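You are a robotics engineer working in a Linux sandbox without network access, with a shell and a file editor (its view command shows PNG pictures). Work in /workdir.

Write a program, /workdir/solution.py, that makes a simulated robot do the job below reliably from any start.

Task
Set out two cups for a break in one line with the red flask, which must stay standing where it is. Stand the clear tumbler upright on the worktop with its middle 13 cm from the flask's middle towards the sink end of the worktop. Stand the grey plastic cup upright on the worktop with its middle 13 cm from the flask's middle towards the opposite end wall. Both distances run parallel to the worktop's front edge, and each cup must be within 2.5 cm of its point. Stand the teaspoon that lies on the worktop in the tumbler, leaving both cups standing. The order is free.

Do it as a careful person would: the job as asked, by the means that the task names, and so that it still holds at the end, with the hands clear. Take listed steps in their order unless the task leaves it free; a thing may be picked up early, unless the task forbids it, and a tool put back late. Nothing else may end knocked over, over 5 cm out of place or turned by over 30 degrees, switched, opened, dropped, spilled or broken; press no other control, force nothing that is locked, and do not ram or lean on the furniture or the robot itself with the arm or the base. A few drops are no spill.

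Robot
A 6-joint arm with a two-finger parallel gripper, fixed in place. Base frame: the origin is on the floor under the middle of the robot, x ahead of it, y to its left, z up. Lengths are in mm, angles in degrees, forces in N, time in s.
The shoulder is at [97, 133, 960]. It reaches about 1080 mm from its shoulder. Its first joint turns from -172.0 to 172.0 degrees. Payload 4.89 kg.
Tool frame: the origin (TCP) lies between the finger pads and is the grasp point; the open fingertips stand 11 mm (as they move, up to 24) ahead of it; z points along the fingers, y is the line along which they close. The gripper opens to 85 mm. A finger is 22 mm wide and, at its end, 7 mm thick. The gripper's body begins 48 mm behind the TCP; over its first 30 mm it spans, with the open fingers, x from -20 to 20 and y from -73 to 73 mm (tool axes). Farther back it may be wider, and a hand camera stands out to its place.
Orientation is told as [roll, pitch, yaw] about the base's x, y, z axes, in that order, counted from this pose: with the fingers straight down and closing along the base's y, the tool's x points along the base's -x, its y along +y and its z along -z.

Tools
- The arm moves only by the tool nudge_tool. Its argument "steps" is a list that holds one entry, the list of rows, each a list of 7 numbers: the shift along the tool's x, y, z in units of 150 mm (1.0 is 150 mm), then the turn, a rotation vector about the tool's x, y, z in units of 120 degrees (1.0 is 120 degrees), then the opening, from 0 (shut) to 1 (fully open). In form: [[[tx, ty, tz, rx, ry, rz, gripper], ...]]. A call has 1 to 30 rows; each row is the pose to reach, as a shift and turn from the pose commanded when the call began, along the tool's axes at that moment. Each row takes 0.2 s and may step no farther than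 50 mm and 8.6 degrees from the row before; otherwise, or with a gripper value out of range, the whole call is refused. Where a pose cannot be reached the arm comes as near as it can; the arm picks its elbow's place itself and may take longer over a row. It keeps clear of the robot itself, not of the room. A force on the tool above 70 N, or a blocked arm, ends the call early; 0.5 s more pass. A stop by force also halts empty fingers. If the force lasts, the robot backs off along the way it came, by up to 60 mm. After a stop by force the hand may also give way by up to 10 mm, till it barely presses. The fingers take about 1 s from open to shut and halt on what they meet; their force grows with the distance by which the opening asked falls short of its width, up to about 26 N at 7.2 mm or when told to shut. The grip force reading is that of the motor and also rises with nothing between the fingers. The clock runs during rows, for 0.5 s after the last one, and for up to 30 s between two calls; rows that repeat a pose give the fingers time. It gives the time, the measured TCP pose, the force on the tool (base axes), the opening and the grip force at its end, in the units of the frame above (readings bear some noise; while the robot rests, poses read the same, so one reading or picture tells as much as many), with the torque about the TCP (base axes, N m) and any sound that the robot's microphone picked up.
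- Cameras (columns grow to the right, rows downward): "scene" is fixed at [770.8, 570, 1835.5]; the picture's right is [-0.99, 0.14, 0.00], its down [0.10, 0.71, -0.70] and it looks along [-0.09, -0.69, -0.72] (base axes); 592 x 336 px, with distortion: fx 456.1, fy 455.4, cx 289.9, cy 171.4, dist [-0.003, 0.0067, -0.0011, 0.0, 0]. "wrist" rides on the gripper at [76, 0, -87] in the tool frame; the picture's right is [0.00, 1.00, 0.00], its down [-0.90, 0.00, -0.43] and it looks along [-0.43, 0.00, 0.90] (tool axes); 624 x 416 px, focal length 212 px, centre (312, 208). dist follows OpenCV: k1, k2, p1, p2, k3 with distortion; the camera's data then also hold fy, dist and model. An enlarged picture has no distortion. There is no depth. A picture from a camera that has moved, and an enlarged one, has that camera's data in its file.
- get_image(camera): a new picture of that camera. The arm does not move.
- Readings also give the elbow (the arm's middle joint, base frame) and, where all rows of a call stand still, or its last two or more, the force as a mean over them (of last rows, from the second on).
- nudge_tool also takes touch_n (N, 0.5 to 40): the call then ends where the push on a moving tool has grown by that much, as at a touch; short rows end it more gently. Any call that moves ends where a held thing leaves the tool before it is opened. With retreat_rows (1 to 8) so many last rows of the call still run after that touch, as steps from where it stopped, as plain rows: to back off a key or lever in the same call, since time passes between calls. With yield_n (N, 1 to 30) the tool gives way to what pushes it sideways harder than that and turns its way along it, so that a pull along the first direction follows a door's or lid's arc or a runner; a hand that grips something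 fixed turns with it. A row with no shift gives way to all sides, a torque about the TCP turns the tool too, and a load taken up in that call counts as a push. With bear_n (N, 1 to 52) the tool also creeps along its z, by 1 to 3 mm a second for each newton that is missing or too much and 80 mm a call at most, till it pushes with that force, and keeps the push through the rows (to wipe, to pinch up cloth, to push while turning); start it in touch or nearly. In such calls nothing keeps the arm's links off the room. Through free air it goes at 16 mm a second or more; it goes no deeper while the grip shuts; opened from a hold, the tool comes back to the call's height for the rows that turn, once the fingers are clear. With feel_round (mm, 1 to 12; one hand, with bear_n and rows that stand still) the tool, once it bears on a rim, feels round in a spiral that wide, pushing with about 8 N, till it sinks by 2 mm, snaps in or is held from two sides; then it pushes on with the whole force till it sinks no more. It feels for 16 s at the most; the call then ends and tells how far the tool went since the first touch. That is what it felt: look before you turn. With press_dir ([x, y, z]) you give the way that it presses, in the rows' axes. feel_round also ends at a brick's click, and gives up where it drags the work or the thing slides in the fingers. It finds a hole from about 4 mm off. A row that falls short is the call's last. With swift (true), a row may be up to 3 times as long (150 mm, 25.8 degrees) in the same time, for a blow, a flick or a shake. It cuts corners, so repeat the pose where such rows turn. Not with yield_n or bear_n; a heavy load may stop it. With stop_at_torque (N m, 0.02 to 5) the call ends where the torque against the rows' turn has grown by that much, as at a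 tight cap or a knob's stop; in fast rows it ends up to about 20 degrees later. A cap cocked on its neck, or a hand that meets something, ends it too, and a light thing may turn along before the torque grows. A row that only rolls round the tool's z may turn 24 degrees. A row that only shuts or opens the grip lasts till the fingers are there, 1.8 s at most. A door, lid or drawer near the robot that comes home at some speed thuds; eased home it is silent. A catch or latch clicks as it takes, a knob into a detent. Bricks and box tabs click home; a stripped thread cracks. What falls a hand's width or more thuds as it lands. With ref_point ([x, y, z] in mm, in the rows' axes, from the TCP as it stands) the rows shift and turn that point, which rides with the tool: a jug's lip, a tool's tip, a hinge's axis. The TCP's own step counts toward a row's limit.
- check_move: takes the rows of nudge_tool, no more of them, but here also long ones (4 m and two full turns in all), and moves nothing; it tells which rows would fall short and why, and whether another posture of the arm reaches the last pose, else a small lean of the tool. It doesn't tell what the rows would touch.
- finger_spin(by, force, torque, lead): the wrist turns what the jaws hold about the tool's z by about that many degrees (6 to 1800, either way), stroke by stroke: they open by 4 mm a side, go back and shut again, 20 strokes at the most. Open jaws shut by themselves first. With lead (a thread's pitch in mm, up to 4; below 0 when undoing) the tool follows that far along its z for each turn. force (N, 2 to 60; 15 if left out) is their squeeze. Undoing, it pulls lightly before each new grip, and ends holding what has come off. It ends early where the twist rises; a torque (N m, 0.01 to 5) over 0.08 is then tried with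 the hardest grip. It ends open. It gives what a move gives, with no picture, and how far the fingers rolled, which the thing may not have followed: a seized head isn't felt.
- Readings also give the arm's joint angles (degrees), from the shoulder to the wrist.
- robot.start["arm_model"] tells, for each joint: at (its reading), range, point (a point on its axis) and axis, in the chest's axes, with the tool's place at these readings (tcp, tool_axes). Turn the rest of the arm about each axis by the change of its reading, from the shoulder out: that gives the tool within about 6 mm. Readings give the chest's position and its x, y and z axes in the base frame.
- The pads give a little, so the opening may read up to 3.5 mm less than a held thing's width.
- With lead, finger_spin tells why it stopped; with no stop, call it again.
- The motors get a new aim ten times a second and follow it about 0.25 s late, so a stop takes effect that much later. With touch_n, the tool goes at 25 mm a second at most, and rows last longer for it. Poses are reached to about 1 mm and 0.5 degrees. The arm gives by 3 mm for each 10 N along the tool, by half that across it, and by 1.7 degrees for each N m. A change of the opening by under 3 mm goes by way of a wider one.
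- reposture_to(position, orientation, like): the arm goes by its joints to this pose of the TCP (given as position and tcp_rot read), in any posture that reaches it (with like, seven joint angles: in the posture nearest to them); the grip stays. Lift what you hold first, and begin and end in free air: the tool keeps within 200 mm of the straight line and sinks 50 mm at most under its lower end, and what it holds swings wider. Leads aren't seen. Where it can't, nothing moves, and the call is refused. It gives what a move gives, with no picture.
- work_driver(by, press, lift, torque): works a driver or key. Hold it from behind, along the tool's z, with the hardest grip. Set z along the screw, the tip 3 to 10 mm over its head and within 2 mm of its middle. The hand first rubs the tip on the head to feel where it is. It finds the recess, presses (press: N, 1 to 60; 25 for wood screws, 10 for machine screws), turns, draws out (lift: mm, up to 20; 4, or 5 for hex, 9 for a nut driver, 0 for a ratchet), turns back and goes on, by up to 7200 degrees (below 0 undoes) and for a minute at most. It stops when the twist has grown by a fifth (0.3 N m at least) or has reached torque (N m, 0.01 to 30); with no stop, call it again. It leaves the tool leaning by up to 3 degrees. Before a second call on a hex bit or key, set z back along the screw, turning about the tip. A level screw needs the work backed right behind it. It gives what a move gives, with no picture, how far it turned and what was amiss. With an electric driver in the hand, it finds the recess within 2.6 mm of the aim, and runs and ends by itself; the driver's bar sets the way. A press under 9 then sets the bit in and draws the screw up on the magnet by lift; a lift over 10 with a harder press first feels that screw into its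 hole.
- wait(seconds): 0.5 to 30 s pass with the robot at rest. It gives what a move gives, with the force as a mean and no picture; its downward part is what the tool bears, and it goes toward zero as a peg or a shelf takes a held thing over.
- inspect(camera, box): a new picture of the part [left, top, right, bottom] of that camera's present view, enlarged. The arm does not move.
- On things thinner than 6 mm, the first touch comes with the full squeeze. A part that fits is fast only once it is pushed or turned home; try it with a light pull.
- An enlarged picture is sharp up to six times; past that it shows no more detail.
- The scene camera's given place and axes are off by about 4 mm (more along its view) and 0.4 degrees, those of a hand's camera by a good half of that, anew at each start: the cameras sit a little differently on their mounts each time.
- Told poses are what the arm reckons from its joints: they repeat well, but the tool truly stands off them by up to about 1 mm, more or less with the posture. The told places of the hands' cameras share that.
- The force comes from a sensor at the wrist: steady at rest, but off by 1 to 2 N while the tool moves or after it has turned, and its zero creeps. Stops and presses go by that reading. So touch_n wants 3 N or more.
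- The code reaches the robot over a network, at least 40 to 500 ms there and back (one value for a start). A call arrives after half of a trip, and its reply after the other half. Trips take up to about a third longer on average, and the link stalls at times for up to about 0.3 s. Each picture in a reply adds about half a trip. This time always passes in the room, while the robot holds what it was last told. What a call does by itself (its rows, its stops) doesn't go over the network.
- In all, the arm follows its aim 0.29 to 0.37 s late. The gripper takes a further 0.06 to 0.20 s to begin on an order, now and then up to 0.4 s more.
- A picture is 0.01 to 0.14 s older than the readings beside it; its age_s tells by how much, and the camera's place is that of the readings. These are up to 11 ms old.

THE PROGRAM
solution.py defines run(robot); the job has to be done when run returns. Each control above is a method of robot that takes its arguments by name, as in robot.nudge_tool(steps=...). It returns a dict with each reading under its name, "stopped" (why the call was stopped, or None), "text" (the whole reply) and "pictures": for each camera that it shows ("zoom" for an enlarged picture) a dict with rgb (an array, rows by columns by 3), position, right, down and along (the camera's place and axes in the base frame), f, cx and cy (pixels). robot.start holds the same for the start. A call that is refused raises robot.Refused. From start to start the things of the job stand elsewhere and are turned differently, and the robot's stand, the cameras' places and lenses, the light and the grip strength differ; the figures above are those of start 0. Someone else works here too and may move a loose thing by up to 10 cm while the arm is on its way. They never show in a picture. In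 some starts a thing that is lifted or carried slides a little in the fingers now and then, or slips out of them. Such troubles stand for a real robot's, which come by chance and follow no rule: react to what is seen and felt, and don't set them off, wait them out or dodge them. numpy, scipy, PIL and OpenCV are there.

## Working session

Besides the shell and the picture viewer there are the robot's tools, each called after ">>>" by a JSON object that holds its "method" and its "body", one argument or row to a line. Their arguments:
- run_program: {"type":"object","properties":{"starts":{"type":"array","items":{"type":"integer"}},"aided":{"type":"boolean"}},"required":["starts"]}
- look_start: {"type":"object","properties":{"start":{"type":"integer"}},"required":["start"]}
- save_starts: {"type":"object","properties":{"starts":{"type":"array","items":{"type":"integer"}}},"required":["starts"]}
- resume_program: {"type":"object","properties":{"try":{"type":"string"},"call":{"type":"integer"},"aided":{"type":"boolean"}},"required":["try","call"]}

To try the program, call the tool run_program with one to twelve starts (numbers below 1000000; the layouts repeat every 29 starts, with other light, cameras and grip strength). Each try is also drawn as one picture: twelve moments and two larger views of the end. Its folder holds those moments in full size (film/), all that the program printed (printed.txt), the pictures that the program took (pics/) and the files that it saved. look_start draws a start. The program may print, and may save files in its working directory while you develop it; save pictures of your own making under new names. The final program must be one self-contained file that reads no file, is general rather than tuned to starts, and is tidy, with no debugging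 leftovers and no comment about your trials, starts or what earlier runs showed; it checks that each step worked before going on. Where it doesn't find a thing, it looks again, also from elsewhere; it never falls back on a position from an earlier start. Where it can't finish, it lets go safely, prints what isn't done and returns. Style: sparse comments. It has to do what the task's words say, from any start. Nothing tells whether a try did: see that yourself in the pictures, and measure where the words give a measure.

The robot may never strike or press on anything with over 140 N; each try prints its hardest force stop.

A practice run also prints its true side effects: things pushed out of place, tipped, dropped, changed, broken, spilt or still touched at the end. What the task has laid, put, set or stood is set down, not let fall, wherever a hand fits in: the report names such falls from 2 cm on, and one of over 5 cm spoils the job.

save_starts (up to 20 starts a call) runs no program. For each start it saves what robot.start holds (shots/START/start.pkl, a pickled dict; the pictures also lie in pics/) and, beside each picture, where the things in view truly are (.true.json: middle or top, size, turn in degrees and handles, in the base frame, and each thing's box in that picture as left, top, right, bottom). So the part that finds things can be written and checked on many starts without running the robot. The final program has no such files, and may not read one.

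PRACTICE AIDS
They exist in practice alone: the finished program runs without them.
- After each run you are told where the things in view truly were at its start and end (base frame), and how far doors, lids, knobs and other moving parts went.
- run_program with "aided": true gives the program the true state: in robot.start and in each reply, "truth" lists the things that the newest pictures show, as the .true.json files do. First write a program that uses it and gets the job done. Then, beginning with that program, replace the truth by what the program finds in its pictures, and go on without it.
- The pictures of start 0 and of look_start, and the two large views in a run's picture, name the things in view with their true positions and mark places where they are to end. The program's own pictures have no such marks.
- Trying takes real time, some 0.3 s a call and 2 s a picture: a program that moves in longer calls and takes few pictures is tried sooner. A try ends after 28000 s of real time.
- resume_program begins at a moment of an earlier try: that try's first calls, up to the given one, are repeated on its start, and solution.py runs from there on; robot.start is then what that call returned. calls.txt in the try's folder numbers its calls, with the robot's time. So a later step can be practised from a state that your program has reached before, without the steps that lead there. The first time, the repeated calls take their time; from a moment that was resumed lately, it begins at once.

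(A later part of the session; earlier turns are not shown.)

>>> {"method": "run_program", "body": {
  "starts": [195,196,197,198,199,200,201,202,203,204,205,206]
}}

```text
start 195: the program ran to its end; ended at 167 s after 63 calls; force stops 0; side effects: none; picture: runs/043_start195/film.png
truly, at the start (base frame, mm): tumbler middle [672.0, -74.0, 896.0], turned 96.0 degrees; plastic cup middle [533.0, -489.0, 900.0], turned 116.0 degrees; teaspoon middle [679.0, -307.0, 857.0], turned -31.0 degrees; glass top [672.0, -74.0, 862.0], turned 96.0 degrees; vacuum flask middle [833.0, -486.0, 976.0], turned -135.0 degrees
truly, at the end (base frame, mm): tumbler middle [926.0, -395.0, 896.0], turned 43.0 degrees; right worktop top [402.0, -783.0, 850.0], turned -135.0 degrees; plastic cup middle [741.0, -576.0, 900.0], turned 165.0 degrees; teaspoon middle [932.0, -406.0, 917.0], turned 111.0 degrees; glass top [926.0, -395.0, 862.0], turned 43.0 degrees; vacuum flask middle [833.0, -486.0, 976.0], turned -135.0 degrees; flask cup middle [833.0, -486.0, 1082.0], turned -135.0 degrees
Both cups are set out, with the teaspoon in the tumbler.

start 196: the program ran to its end; ended at 188 s after 76 calls; force stops 0; side effects: none; picture: runs/043_start196/film.png
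truly, at the start (base frame, mm): tumbler middle [449.0, -167.0, 896.0], turned 123.0 degrees; plastic cup middle [307.0, -564.0, 900.0], turned -170.0 degrees; teaspoon middle [363.0, -324.0, 857.0], turned -155.0 degrees; vacuum flask middle [682.0, -528.0, 976.0], turned -135.0 degrees; flask cup middle [682.0, -528.0, 1082.0], turned -135.0 degrees
truly, at the end (base frame, mm): tumbler middle [778.0, -440.0, 896.0], turned 84.0 degrees; right worktop top [154.0, -890.0, 850.0], turned -135.0 degrees; plastic cup middle [593.0, -623.0, 900.0], turned -180.0 degrees; teaspoon middle [787.0, -449.0, 917.0], turned 136.0 degrees; glass top [778.0, -440.0, 862.0], turned 84.0 degrees; vacuum flask middle [682.0, -528.0, 976.0], turned -135.0 degrees
Setback: the fingers did not close on the spoon's handle
Both cups are set out, with the teaspoon in the tumbler.

start 197: the program ran to its end; ended at 167 s after 68 calls; force stops 0; side effects: none; picture: runs/043_start197/film.png
truly, at the start (base frame, mm): tumbler middle [782.0, -232.0, 896.0], turned -17.0 degrees; plastic cup middle [586.0, -527.0, 900.0], turned -57.0 degrees; teaspoon middle [627.0, -122.0, 857.0], turned -91.0 degrees; glass top [782.0, -232.0, 862.0], turned -17.0 degrees; vacuum flask middle [815.0, -544.0, 976.0], turned -135.0 degrees
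truly, at the end (base frame, mm): tumbler middle [908.0, -455.0, 896.0], turned -55.0 degrees; right worktop top [402.0, -783.0, 850.0], turned -135.0 degrees; plastic cup middle [724.0, -640.0, 900.0], turned -14.0 degrees; teaspoon middle [919.0, -462.0, 917.0], turned 149.0 degrees; glass top [908.0, -455.0, 862.0], turned -55.0 degrees; vacuum flask middle [815.0, -544.0, 976.0], turned -135.0 degrees
Both cups are set out, with the teaspoon in the tumbler.

start 198: the program ran to its end; ended at 148 s after 67 calls; force stops 0; side effects: none; picture: runs/043_start198/film.png
truly, at the start (base frame, mm): tumbler middle [828.0, -139.0, 896.0], turned 50.0 degrees; right worktop top [437.0, -748.0, 850.0], turned -135.0 degrees; plastic cup middle [424.0, -345.0, 900.0], turned -100.0 degrees; teaspoon middle [591.0, -184.0, 857.0], turned -141.0 degrees; vacuum flask middle [645.0, -332.0, 976.0], turned -135.0 degrees; flask cup middle [645.0, -332.0, 1082.0], turned -135.0 degrees; dish rack middle [259.0, -788.0, 913.0], turned -135.0 degrees
truly, at the end (base frame, mm): tumbler middle [738.0, -243.0, 896.0], turned 0.0 degrees; right worktop top [437.0, -748.0, 850.0], turned -135.0 degrees; plastic cup middle [554.0, -427.0, 900.0], turned -125.0 degrees; teaspoon middle [746.0, -252.0, 917.0], turned 137.0 degrees; vacuum flask middle [645.0, -332.0, 976.0], turned -135.0 degrees; flask cup middle [645.0, -332.0, 1082.0], turned -135.0 degrees
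Both cups are set out, with the teaspoon in the tumbler.

start 199: the program ran to its end; ended at 169 s after 60 calls; force stops 0; side effects: none; picture: runs/043_start199/film.png
truly, at the start (base frame, mm): tumbler middle [757.0, -243.0, 896.0], turned 34.0 degrees; right worktop top [437.0, -748.0, 850.0], turned -135.0 degrees; plastic cup middle [506.0, -397.0, 900.0], turned 118.0 degrees; teaspoon middle [464.0, -279.0, 857.0], turned 62.0 degrees; vacuum flask middle [844.0, -325.0, 976.0], turned -135.0 degrees; flask cup middle [844.0, -325.0, 1082.0], turned -135.0 degrees
truly, at the end (base frame, mm): tumbler middle [937.0, -235.0, 896.0], turned 0.0 degrees; right worktop top [437.0, -748.0, 850.0], turned -135.0 degrees; plastic cup middle [754.0, -423.0, 900.0], turned 172.0 degrees; teaspoon middle [945.0, -245.0, 918.0], turned 137.0 degrees; vacuum flask middle [844.0, -325.0, 976.0], turned -135.0 degrees; flask cup middle [844.0, -325.0, 1082.0], turned -135.0 degrees
Both cups are set out, with the teaspoon in the tumbler.

start 200: the program ran to its end; ended at 158 s after 59 calls; force stops 0; side effects: none; picture: runs/043_start200/film.png
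truly, at the start (base frame, mm): tumbler middle [699.0, -175.0, 896.0], turned 127.0 degrees; plastic cup middle [516.0, -431.0, 900.0], turned -68.0 degrees; teaspoon middle [638.0, -345.0, 857.0], turned 103.0 degrees; vacuum flask middle [866.0, -352.0, 976.0], turned -135.0 degrees
truly, at the end (base frame, mm): tumbler middle [959.0, -262.0, 896.0], turned 79.0 degrees; right worktop top [437.0, -748.0, 850.0], turned -135.0 degrees; plastic cup middle [772.0, -445.0, 900.0], turned 6.0 degrees; teaspoon middle [967.0, -271.0, 917.0], turned 132.0 degrees; vacuum flask middle [866.0, -352.0, 976.0], turned -135.0 degrees; flask cup middle [866.0, -352.0, 1082.0], turned -135.0 degrees
Both cups are set out, with the teaspoon in the tumbler.

start 201: the program ran to its end; ended at 150 s after 59 calls; force stops 0; side effects: none; picture: runs/043_start201/film.png
truly, at the start (base frame, mm): tumbler middle [759.0, -132.0, 896.0], turned -11.0 degrees; plastic cup middle [588.0, -421.0, 900.0], turned 152.0 degrees; teaspoon middle [639.0, -241.0, 857.0], turned -24.0 degrees; vacuum flask middle [802.0, -470.0, 976.0], turned -135.0 degrees
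truly, at the end (base frame, mm): tumbler middle [896.0, -381.0, 896.0], turned -68.0 degrees; right worktop top [402.0, -783.0, 850.0], turned -135.0 degrees; plastic cup middle [712.0, -560.0, 900.0], turned -155.0 degrees; teaspoon middle [905.0, -389.0, 917.0], turned 138.0 degrees; glass top [896.0, -381.0, 862.0], turned -68.0 degrees; vacuum flask middle [802.0, -470.0, 976.0], turned -135.0 degrees; flask cup middle [802.0, -470.0, 1082.0], turned -135.0 degrees
Both cups are set out, with the teaspoon in the tumbler.

start 202: the program ran to its end; ended at 292 s after 108 calls; force stops 0; side effects: none; picture: runs/043_start202/film.png
truly, at the start (base frame, mm): tumbler middle [690.0, -174.0, 896.0], turned 71.0 degrees; right worktop top [437.0, -677.0, 850.0], turned -135.0 degrees; plastic cup middle [529.0, -492.0, 900.0], turned 119.0 degrees; teaspoon middle [642.0, -314.0, 857.0], turned -10.0 degrees; vacuum flask middle [956.0, -334.0, 976.0], turned -135.0 degrees; dish rack middle [257.0, -719.0, 913.0], turned -135.0 degrees
truly, at the end (base frame, mm): tumbler middle [1053.0, -242.0, 896.0], turned 50.0 degrees; right worktop top [437.0, -677.0, 850.0], turned -135.0 degrees; plastic cup middle [868.0, -425.0, 900.0], turned -77.0 degrees; teaspoon middle [1063.0, -250.0, 917.0], turned 139.0 degrees; glass top [1053.0, -242.0, 862.0], turned 50.0 degrees; vacuum flask middle [956.0, -334.0, 976.0], turned -135.0 degrees; flask cup middle [956.0, -334.0, 1082.0], turned -135.0 degrees
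Setback: the held thing slipped out of the fingers
Setback: the held thing slipped out of the fingers
Both cups are set out, with the teaspoon in the tumbler.

start 203: the program ran to its end; ended at 153 s after 57 calls; force stops 0; side effects: none; picture: runs/043_start203/film.png
truly, at the start (base frame, mm): tumbler middle [871.0, -48.0, 896.0], turned -137.0 degrees; right worktop top [472.0, -713.0, 850.0], turned -135.0 degrees; plastic cup middle [643.0, -313.0, 900.0], turned -8.0 degrees; teaspoon middle [806.0, -230.0, 857.0], turned -6.0 degrees; glass top [871.0, -48.0, 862.0], turned -137.0 degrees; vacuum flask middle [784.0, -418.0, 976.0], turned -135.0 degrees; dish rack middle [386.0, -661.0, 913.0], turned -135.0 degrees
truly, at the end (base frame, mm): tumbler middle [879.0, -331.0, 896.0], turned 165.0 degrees; right worktop top [472.0, -713.0, 850.0], turned -135.0 degrees; plastic cup middle [695.0, -516.0, 900.0], turned 33.0 degrees; teaspoon middle [888.0, -340.0, 917.0], turned 139.0 degrees; vacuum flask middle [784.0, -418.0, 976.0], turned -135.0 degrees; flask cup middle [784.0, -418.0, 1082.0], turned -135.0 degrees
Both cups are set out, with the teaspoon in the tumbler.

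start 204: the program ran to its end; ended at 174 s after 78 calls; force stops 0; side effects: none; picture: runs/043_start204/film.png
truly, at the start (base frame, mm): tumbler middle [688.0, -156.0, 896.0], turned 62.0 degrees; right worktop top [508.0, -748.0, 850.0], turned -135.0 degrees; plastic cup middle [493.0, -490.0, 900.0], turned 179.0 degrees; teaspoon middle [568.0, -329.0, 857.0], turned 96.0 degrees; glass top [688.0, -156.0, 862.0], turned 62.0 degrees; vacuum flask middle [951.0, -358.0, 976.0], turned -135.0 degrees
truly, at the end (base frame, mm): tumbler middle [1044.0, -268.0, 896.0], turned 34.0 degrees; right worktop top [508.0, -748.0, 850.0], turned -135.0 degrees; plastic cup middle [862.0, -452.0, 900.0], turned -64.0 degrees; teaspoon middle [1053.0, -277.0, 917.0], turned 137.0 degrees; glass top [1044.0, -268.0, 862.0], turned 34.0 degrees; vacuum flask middle [951.0, -358.0, 976.0], turned -135.0 degrees; flask cup middle [951.0, -358.0, 1082.0], turned -135.0 degrees
Both cups are set out, with the teaspoon in the tumbler.

start 205: the program ran to its end; ended at 147 s after 60 calls; force stops 0; side effects: none; picture: runs/043_start205/film.png
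truly, at the start (base frame, mm): tumbler middle [996.0, -128.0, 896.0], turned -14.0 degrees; right worktop top [508.0, -748.0, 850.0], turned -135.0 degrees; plastic cup middle [594.0, -537.0, 900.0], turned -130.0 degrees; teaspoon middle [717.0, -269.0, 857.0], turned -150.0 degrees; glass top [996.0, -128.0, 862.0], turned -14.0 degrees; vacuum flask middle [803.0, -637.0, 976.0], turned -135.0 degrees
truly, at the end (base frame, mm): tumbler middle [899.0, -551.0, 896.0], turned -69.0 degrees; right worktop top [508.0, -748.0, 850.0], turned -135.0 degrees; plastic cup middle [719.0, -731.0, 900.0], turned -101.0 degrees; teaspoon middle [907.0, -561.0, 917.0], turned 132.0 degrees; glass top [899.0, -551.0, 862.0], turned -69.0 degrees; vacuum flask middle [803.0, -637.0, 976.0], turned -135.0 degrees
Both cups are set out, with the teaspoon in the tumbler.

start 206: the program ran to its end; ended at 153 s after 59 calls; force stops 0; side effects: none; picture: runs/043_start206/film.png
truly, at the start (base frame, mm): tumbler middle [729.0, -230.0, 896.0], turned 66.0 degrees; right worktop top [402.0, -783.0, 850.0], turned -135.0 degrees; plastic cup middle [215.0, -520.0, 900.0], turned -122.0 degrees; teaspoon middle [613.0, -153.0, 857.0], turned 82.0 degrees; glass top [729.0, -230.0, 862.0], turned 66.0 degrees; vacuum flask middle [535.0, -430.0, 976.0], turned -135.0 degrees; flask cup middle [535.0, -430.0, 1082.0], turned -135.0 degrees
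truly, at the end (base frame, mm): tumbler middle [627.0, -340.0, 896.0], turned 14.0 degrees; right worktop top [402.0, -783.0, 850.0], turned -135.0 degrees; plastic cup middle [443.0, -526.0, 900.0], turned -121.0 degrees; teaspoon middle [636.0, -349.0, 918.0], turned 136.0 degrees; glass top [627.0, -340.0, 862.0], turned 14.0 degrees; vacuum flask middle [535.0, -430.0, 976.0], turned -135.0 degrees; flask cup middle [535.0, -430.0, 1082.0], turned -135.0 degrees
Both cups are set out, with the teaspoon in the tumbler.
```

```bash
cd /workdir && python - <<'E'
import numpy as np
# start, tumbler, cup, spoon, flask (true end positions as reported)
T="""171 959 -263 774 -445 968 -272 866 -352
172 898 -382 715 -566 905 -394 802 -470
173 1054 -245 869 -428 1062 -254 956 -334
174 875 -332 694 -514 884 -341 784 -418
175 1045 -270 860 -454 1054 -279 951 -358
176 898 -549 713 -732 908 -557 803 -637
177 630 -342 445 -524 640 -350 535 -430
178 939 -271 753 -453 947 -281 845 -360
179 956 -547 769 -731 964 -557 859 -634
180 846 -294 664 -482 857 -300 750 -384
181 924 -214 740 -396 929 -226 828 -303
182 651 -454 466 -638 660 -463 559 -546
183 856 -243 672 -424 866 -251 761 -331
184 891 -369 694 -553 901 -377 794 -456
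185 764 -376 580 -554 773 -385 670 -461
186 763 -352 577 -537 772 -361 668 -440
187 789 -239 607 -424 798 -248 696 -328
188 913 -416 726 -596 922 -425 816 -502
189 993 -373 805 -553 1003 -380 896 -460
190 864 -278 678 -460 873 -287 770 -367
191 995 -206 811 -391 1007 -212 900 -298
192 665 -293 480 -473 674 -302 572 -380
193 946 -250 763 -435 954 -261 851 -339
194 975 -258 789 -442 985 -266 878 -345
165 972 -258 778 -441 983 -265 878 -345
142 959 -260 778 -447 969 -267 866 -352
195 926 -395 741 -576 932 -406 833 -486
196 778 -440 593 -623 787 -449 682 -528
197 908 -455 724 -640 919 -462 815 -544
198 738 -243 554 -427 746 -252 645 -332
199 937 -235 754 -423 945 -245 844 -325
200 959 -262 772 -445 967 -271 866 -352
201 896 -381 712 -560 905 -389 802 -470
202 1053 -242 868 -425 1063 -250 956 -334
203 879 -331 695 -516 888 -340 784 -418
204 1044 -268 862 -452 1053 -277 951 -358
205 899 -551 719 -731 907 -561 803 -637
206 627 -340 443 -526 636 -349 535 -430"""
A=np.array([l.split() for l in T.split('\n')],float); d=130/2**.5
t=np.linalg.norm(A[:,1:3]-A[:,7:]-d,axis=1); c=np.linalg.norm(A[:,3:5]-A[:,7:]+d,axis=1); s=np.linalg.norm(A[:,5:7]-A[:,1:3],axis=1)
print(len(A),'tumbler off: max %.1f mean %.1f'%(t.max(),t.mean()),'| cup off: max %.1f mean %.1f'%(c.max(),c.mean()),'| spoon from tumbler axis %.0f-%.0f'%(s.min(),s.max()),'| layouts',len(set(A[:,0]%29)))
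E
cmp solution.py runs/043_start206/solution.py && cmp solution.py runs/040_start171/solution.py && echo same file
grep -c Setback runs/04[0-3]_*/printed.txt | grep -v ':0'; cat runs/04[0-3]_*/printed.txt | sort | uniq -c
grep -nE "open\(|pickle|truth|sleep|import " solution.py; grep -n "#" solution.py; grep -n "print(" solution.py; awk 'length>120' solution.py
python - <<'E'
import ast,re
s=open('/workdir/solution.py').read(); t=ast.parse(s)
names=[n.name for n in ast.walk(t) if isinstance(n,(ast.FunctionDef,ast.ClassDef))]+[x.id for n in t.body if isinstance(n,ast.Assign) for x in n.targets]
print('unused:',[n for n in names if len(re.findall(r'\b'+n+r'\b',s))<2])
E
```

```text
38 tumbler off: max 7.8 mean 4.5 | cup off: max 9.5 mean 4.2 | spoon from tumbler axis 12-14 | layouts 29
same file
runs/040_start172/printed.txt:1
runs/040_start176/printed.txt:1
runs/040_start181/printed.txt:1
runs/041_start184/printed.txt:1
runs/041_start185/printed.txt:1
runs/041_start188/printed.txt:1
runs/042_start165/printed.txt:1
runs/043_start196/printed.txt:1
runs/043_start202/printed.txt:2
     38 Both cups are set out, with the teaspoon in the tumbler.
      6 Setback: the fingers did not close on the spoon's handle
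      4 Setback: the held thing slipped out of the fingers
6:from collections import namedtuple
7:from copy import copy
8:from functools import lru_cache, partial
10:import cv2
11:import numpy as np
12:from scipy import ndimage
13:from scipy.spatial.transform import Rotation
574:        # The rack is only roughly known, so it makes a pose costly but never rules it out.
958:        # On the drainer, a dropped spoon shows only by how the picture has changed.
1013:        # A thing that has slid in the fingers meets the worktop early or late, so the touch decides.
1183:                print(f"Setback: {trouble}")
1191:    print("Not done: " + "; ".join(undone) if undone else "Both cups are set out, with the teaspoon in the tumbler.")
unused: ['run']
```

View /workdir/runs/043_start202/film.png

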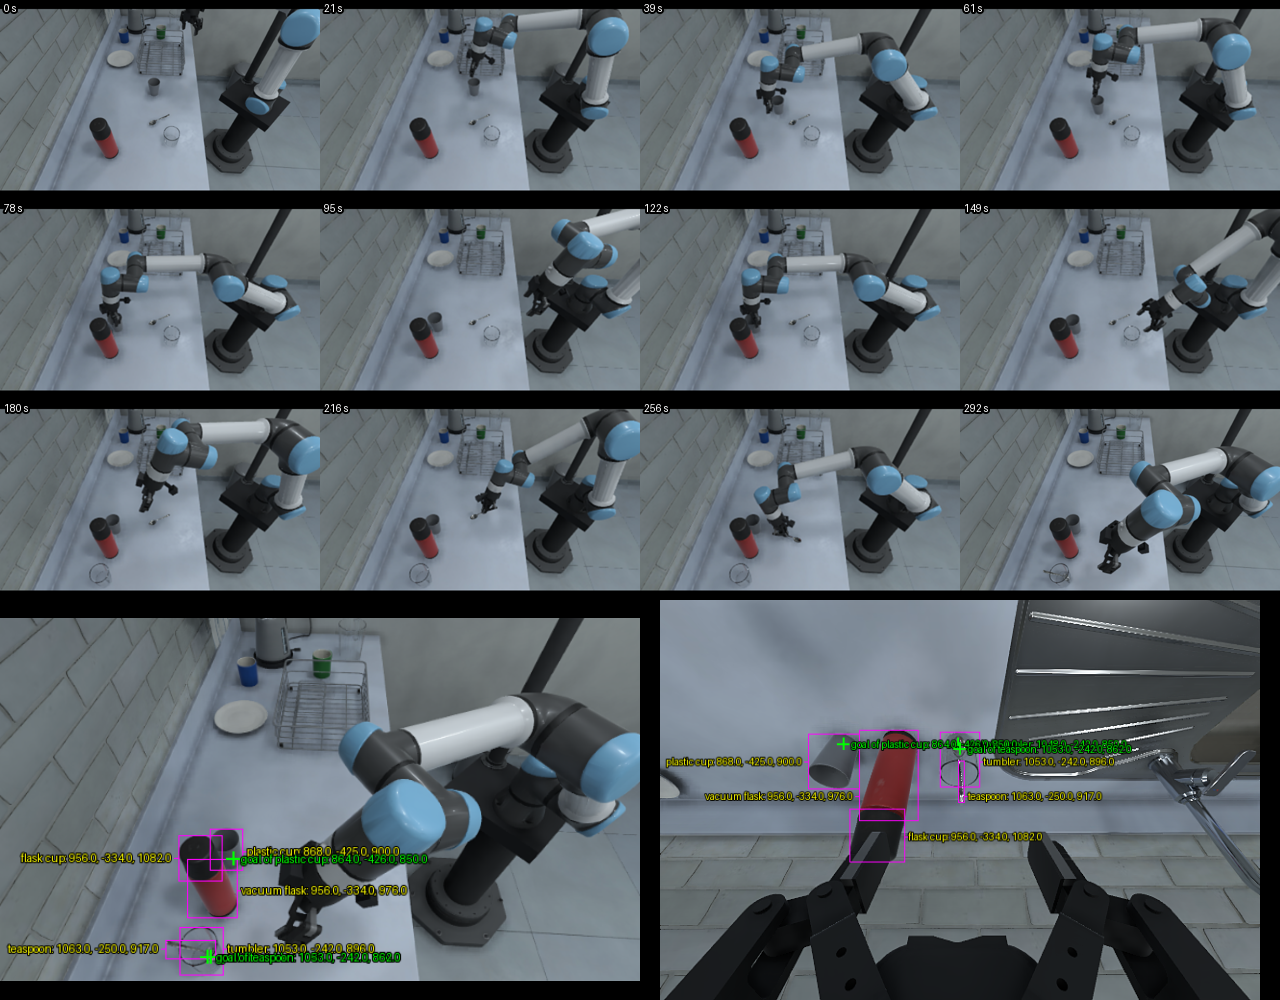

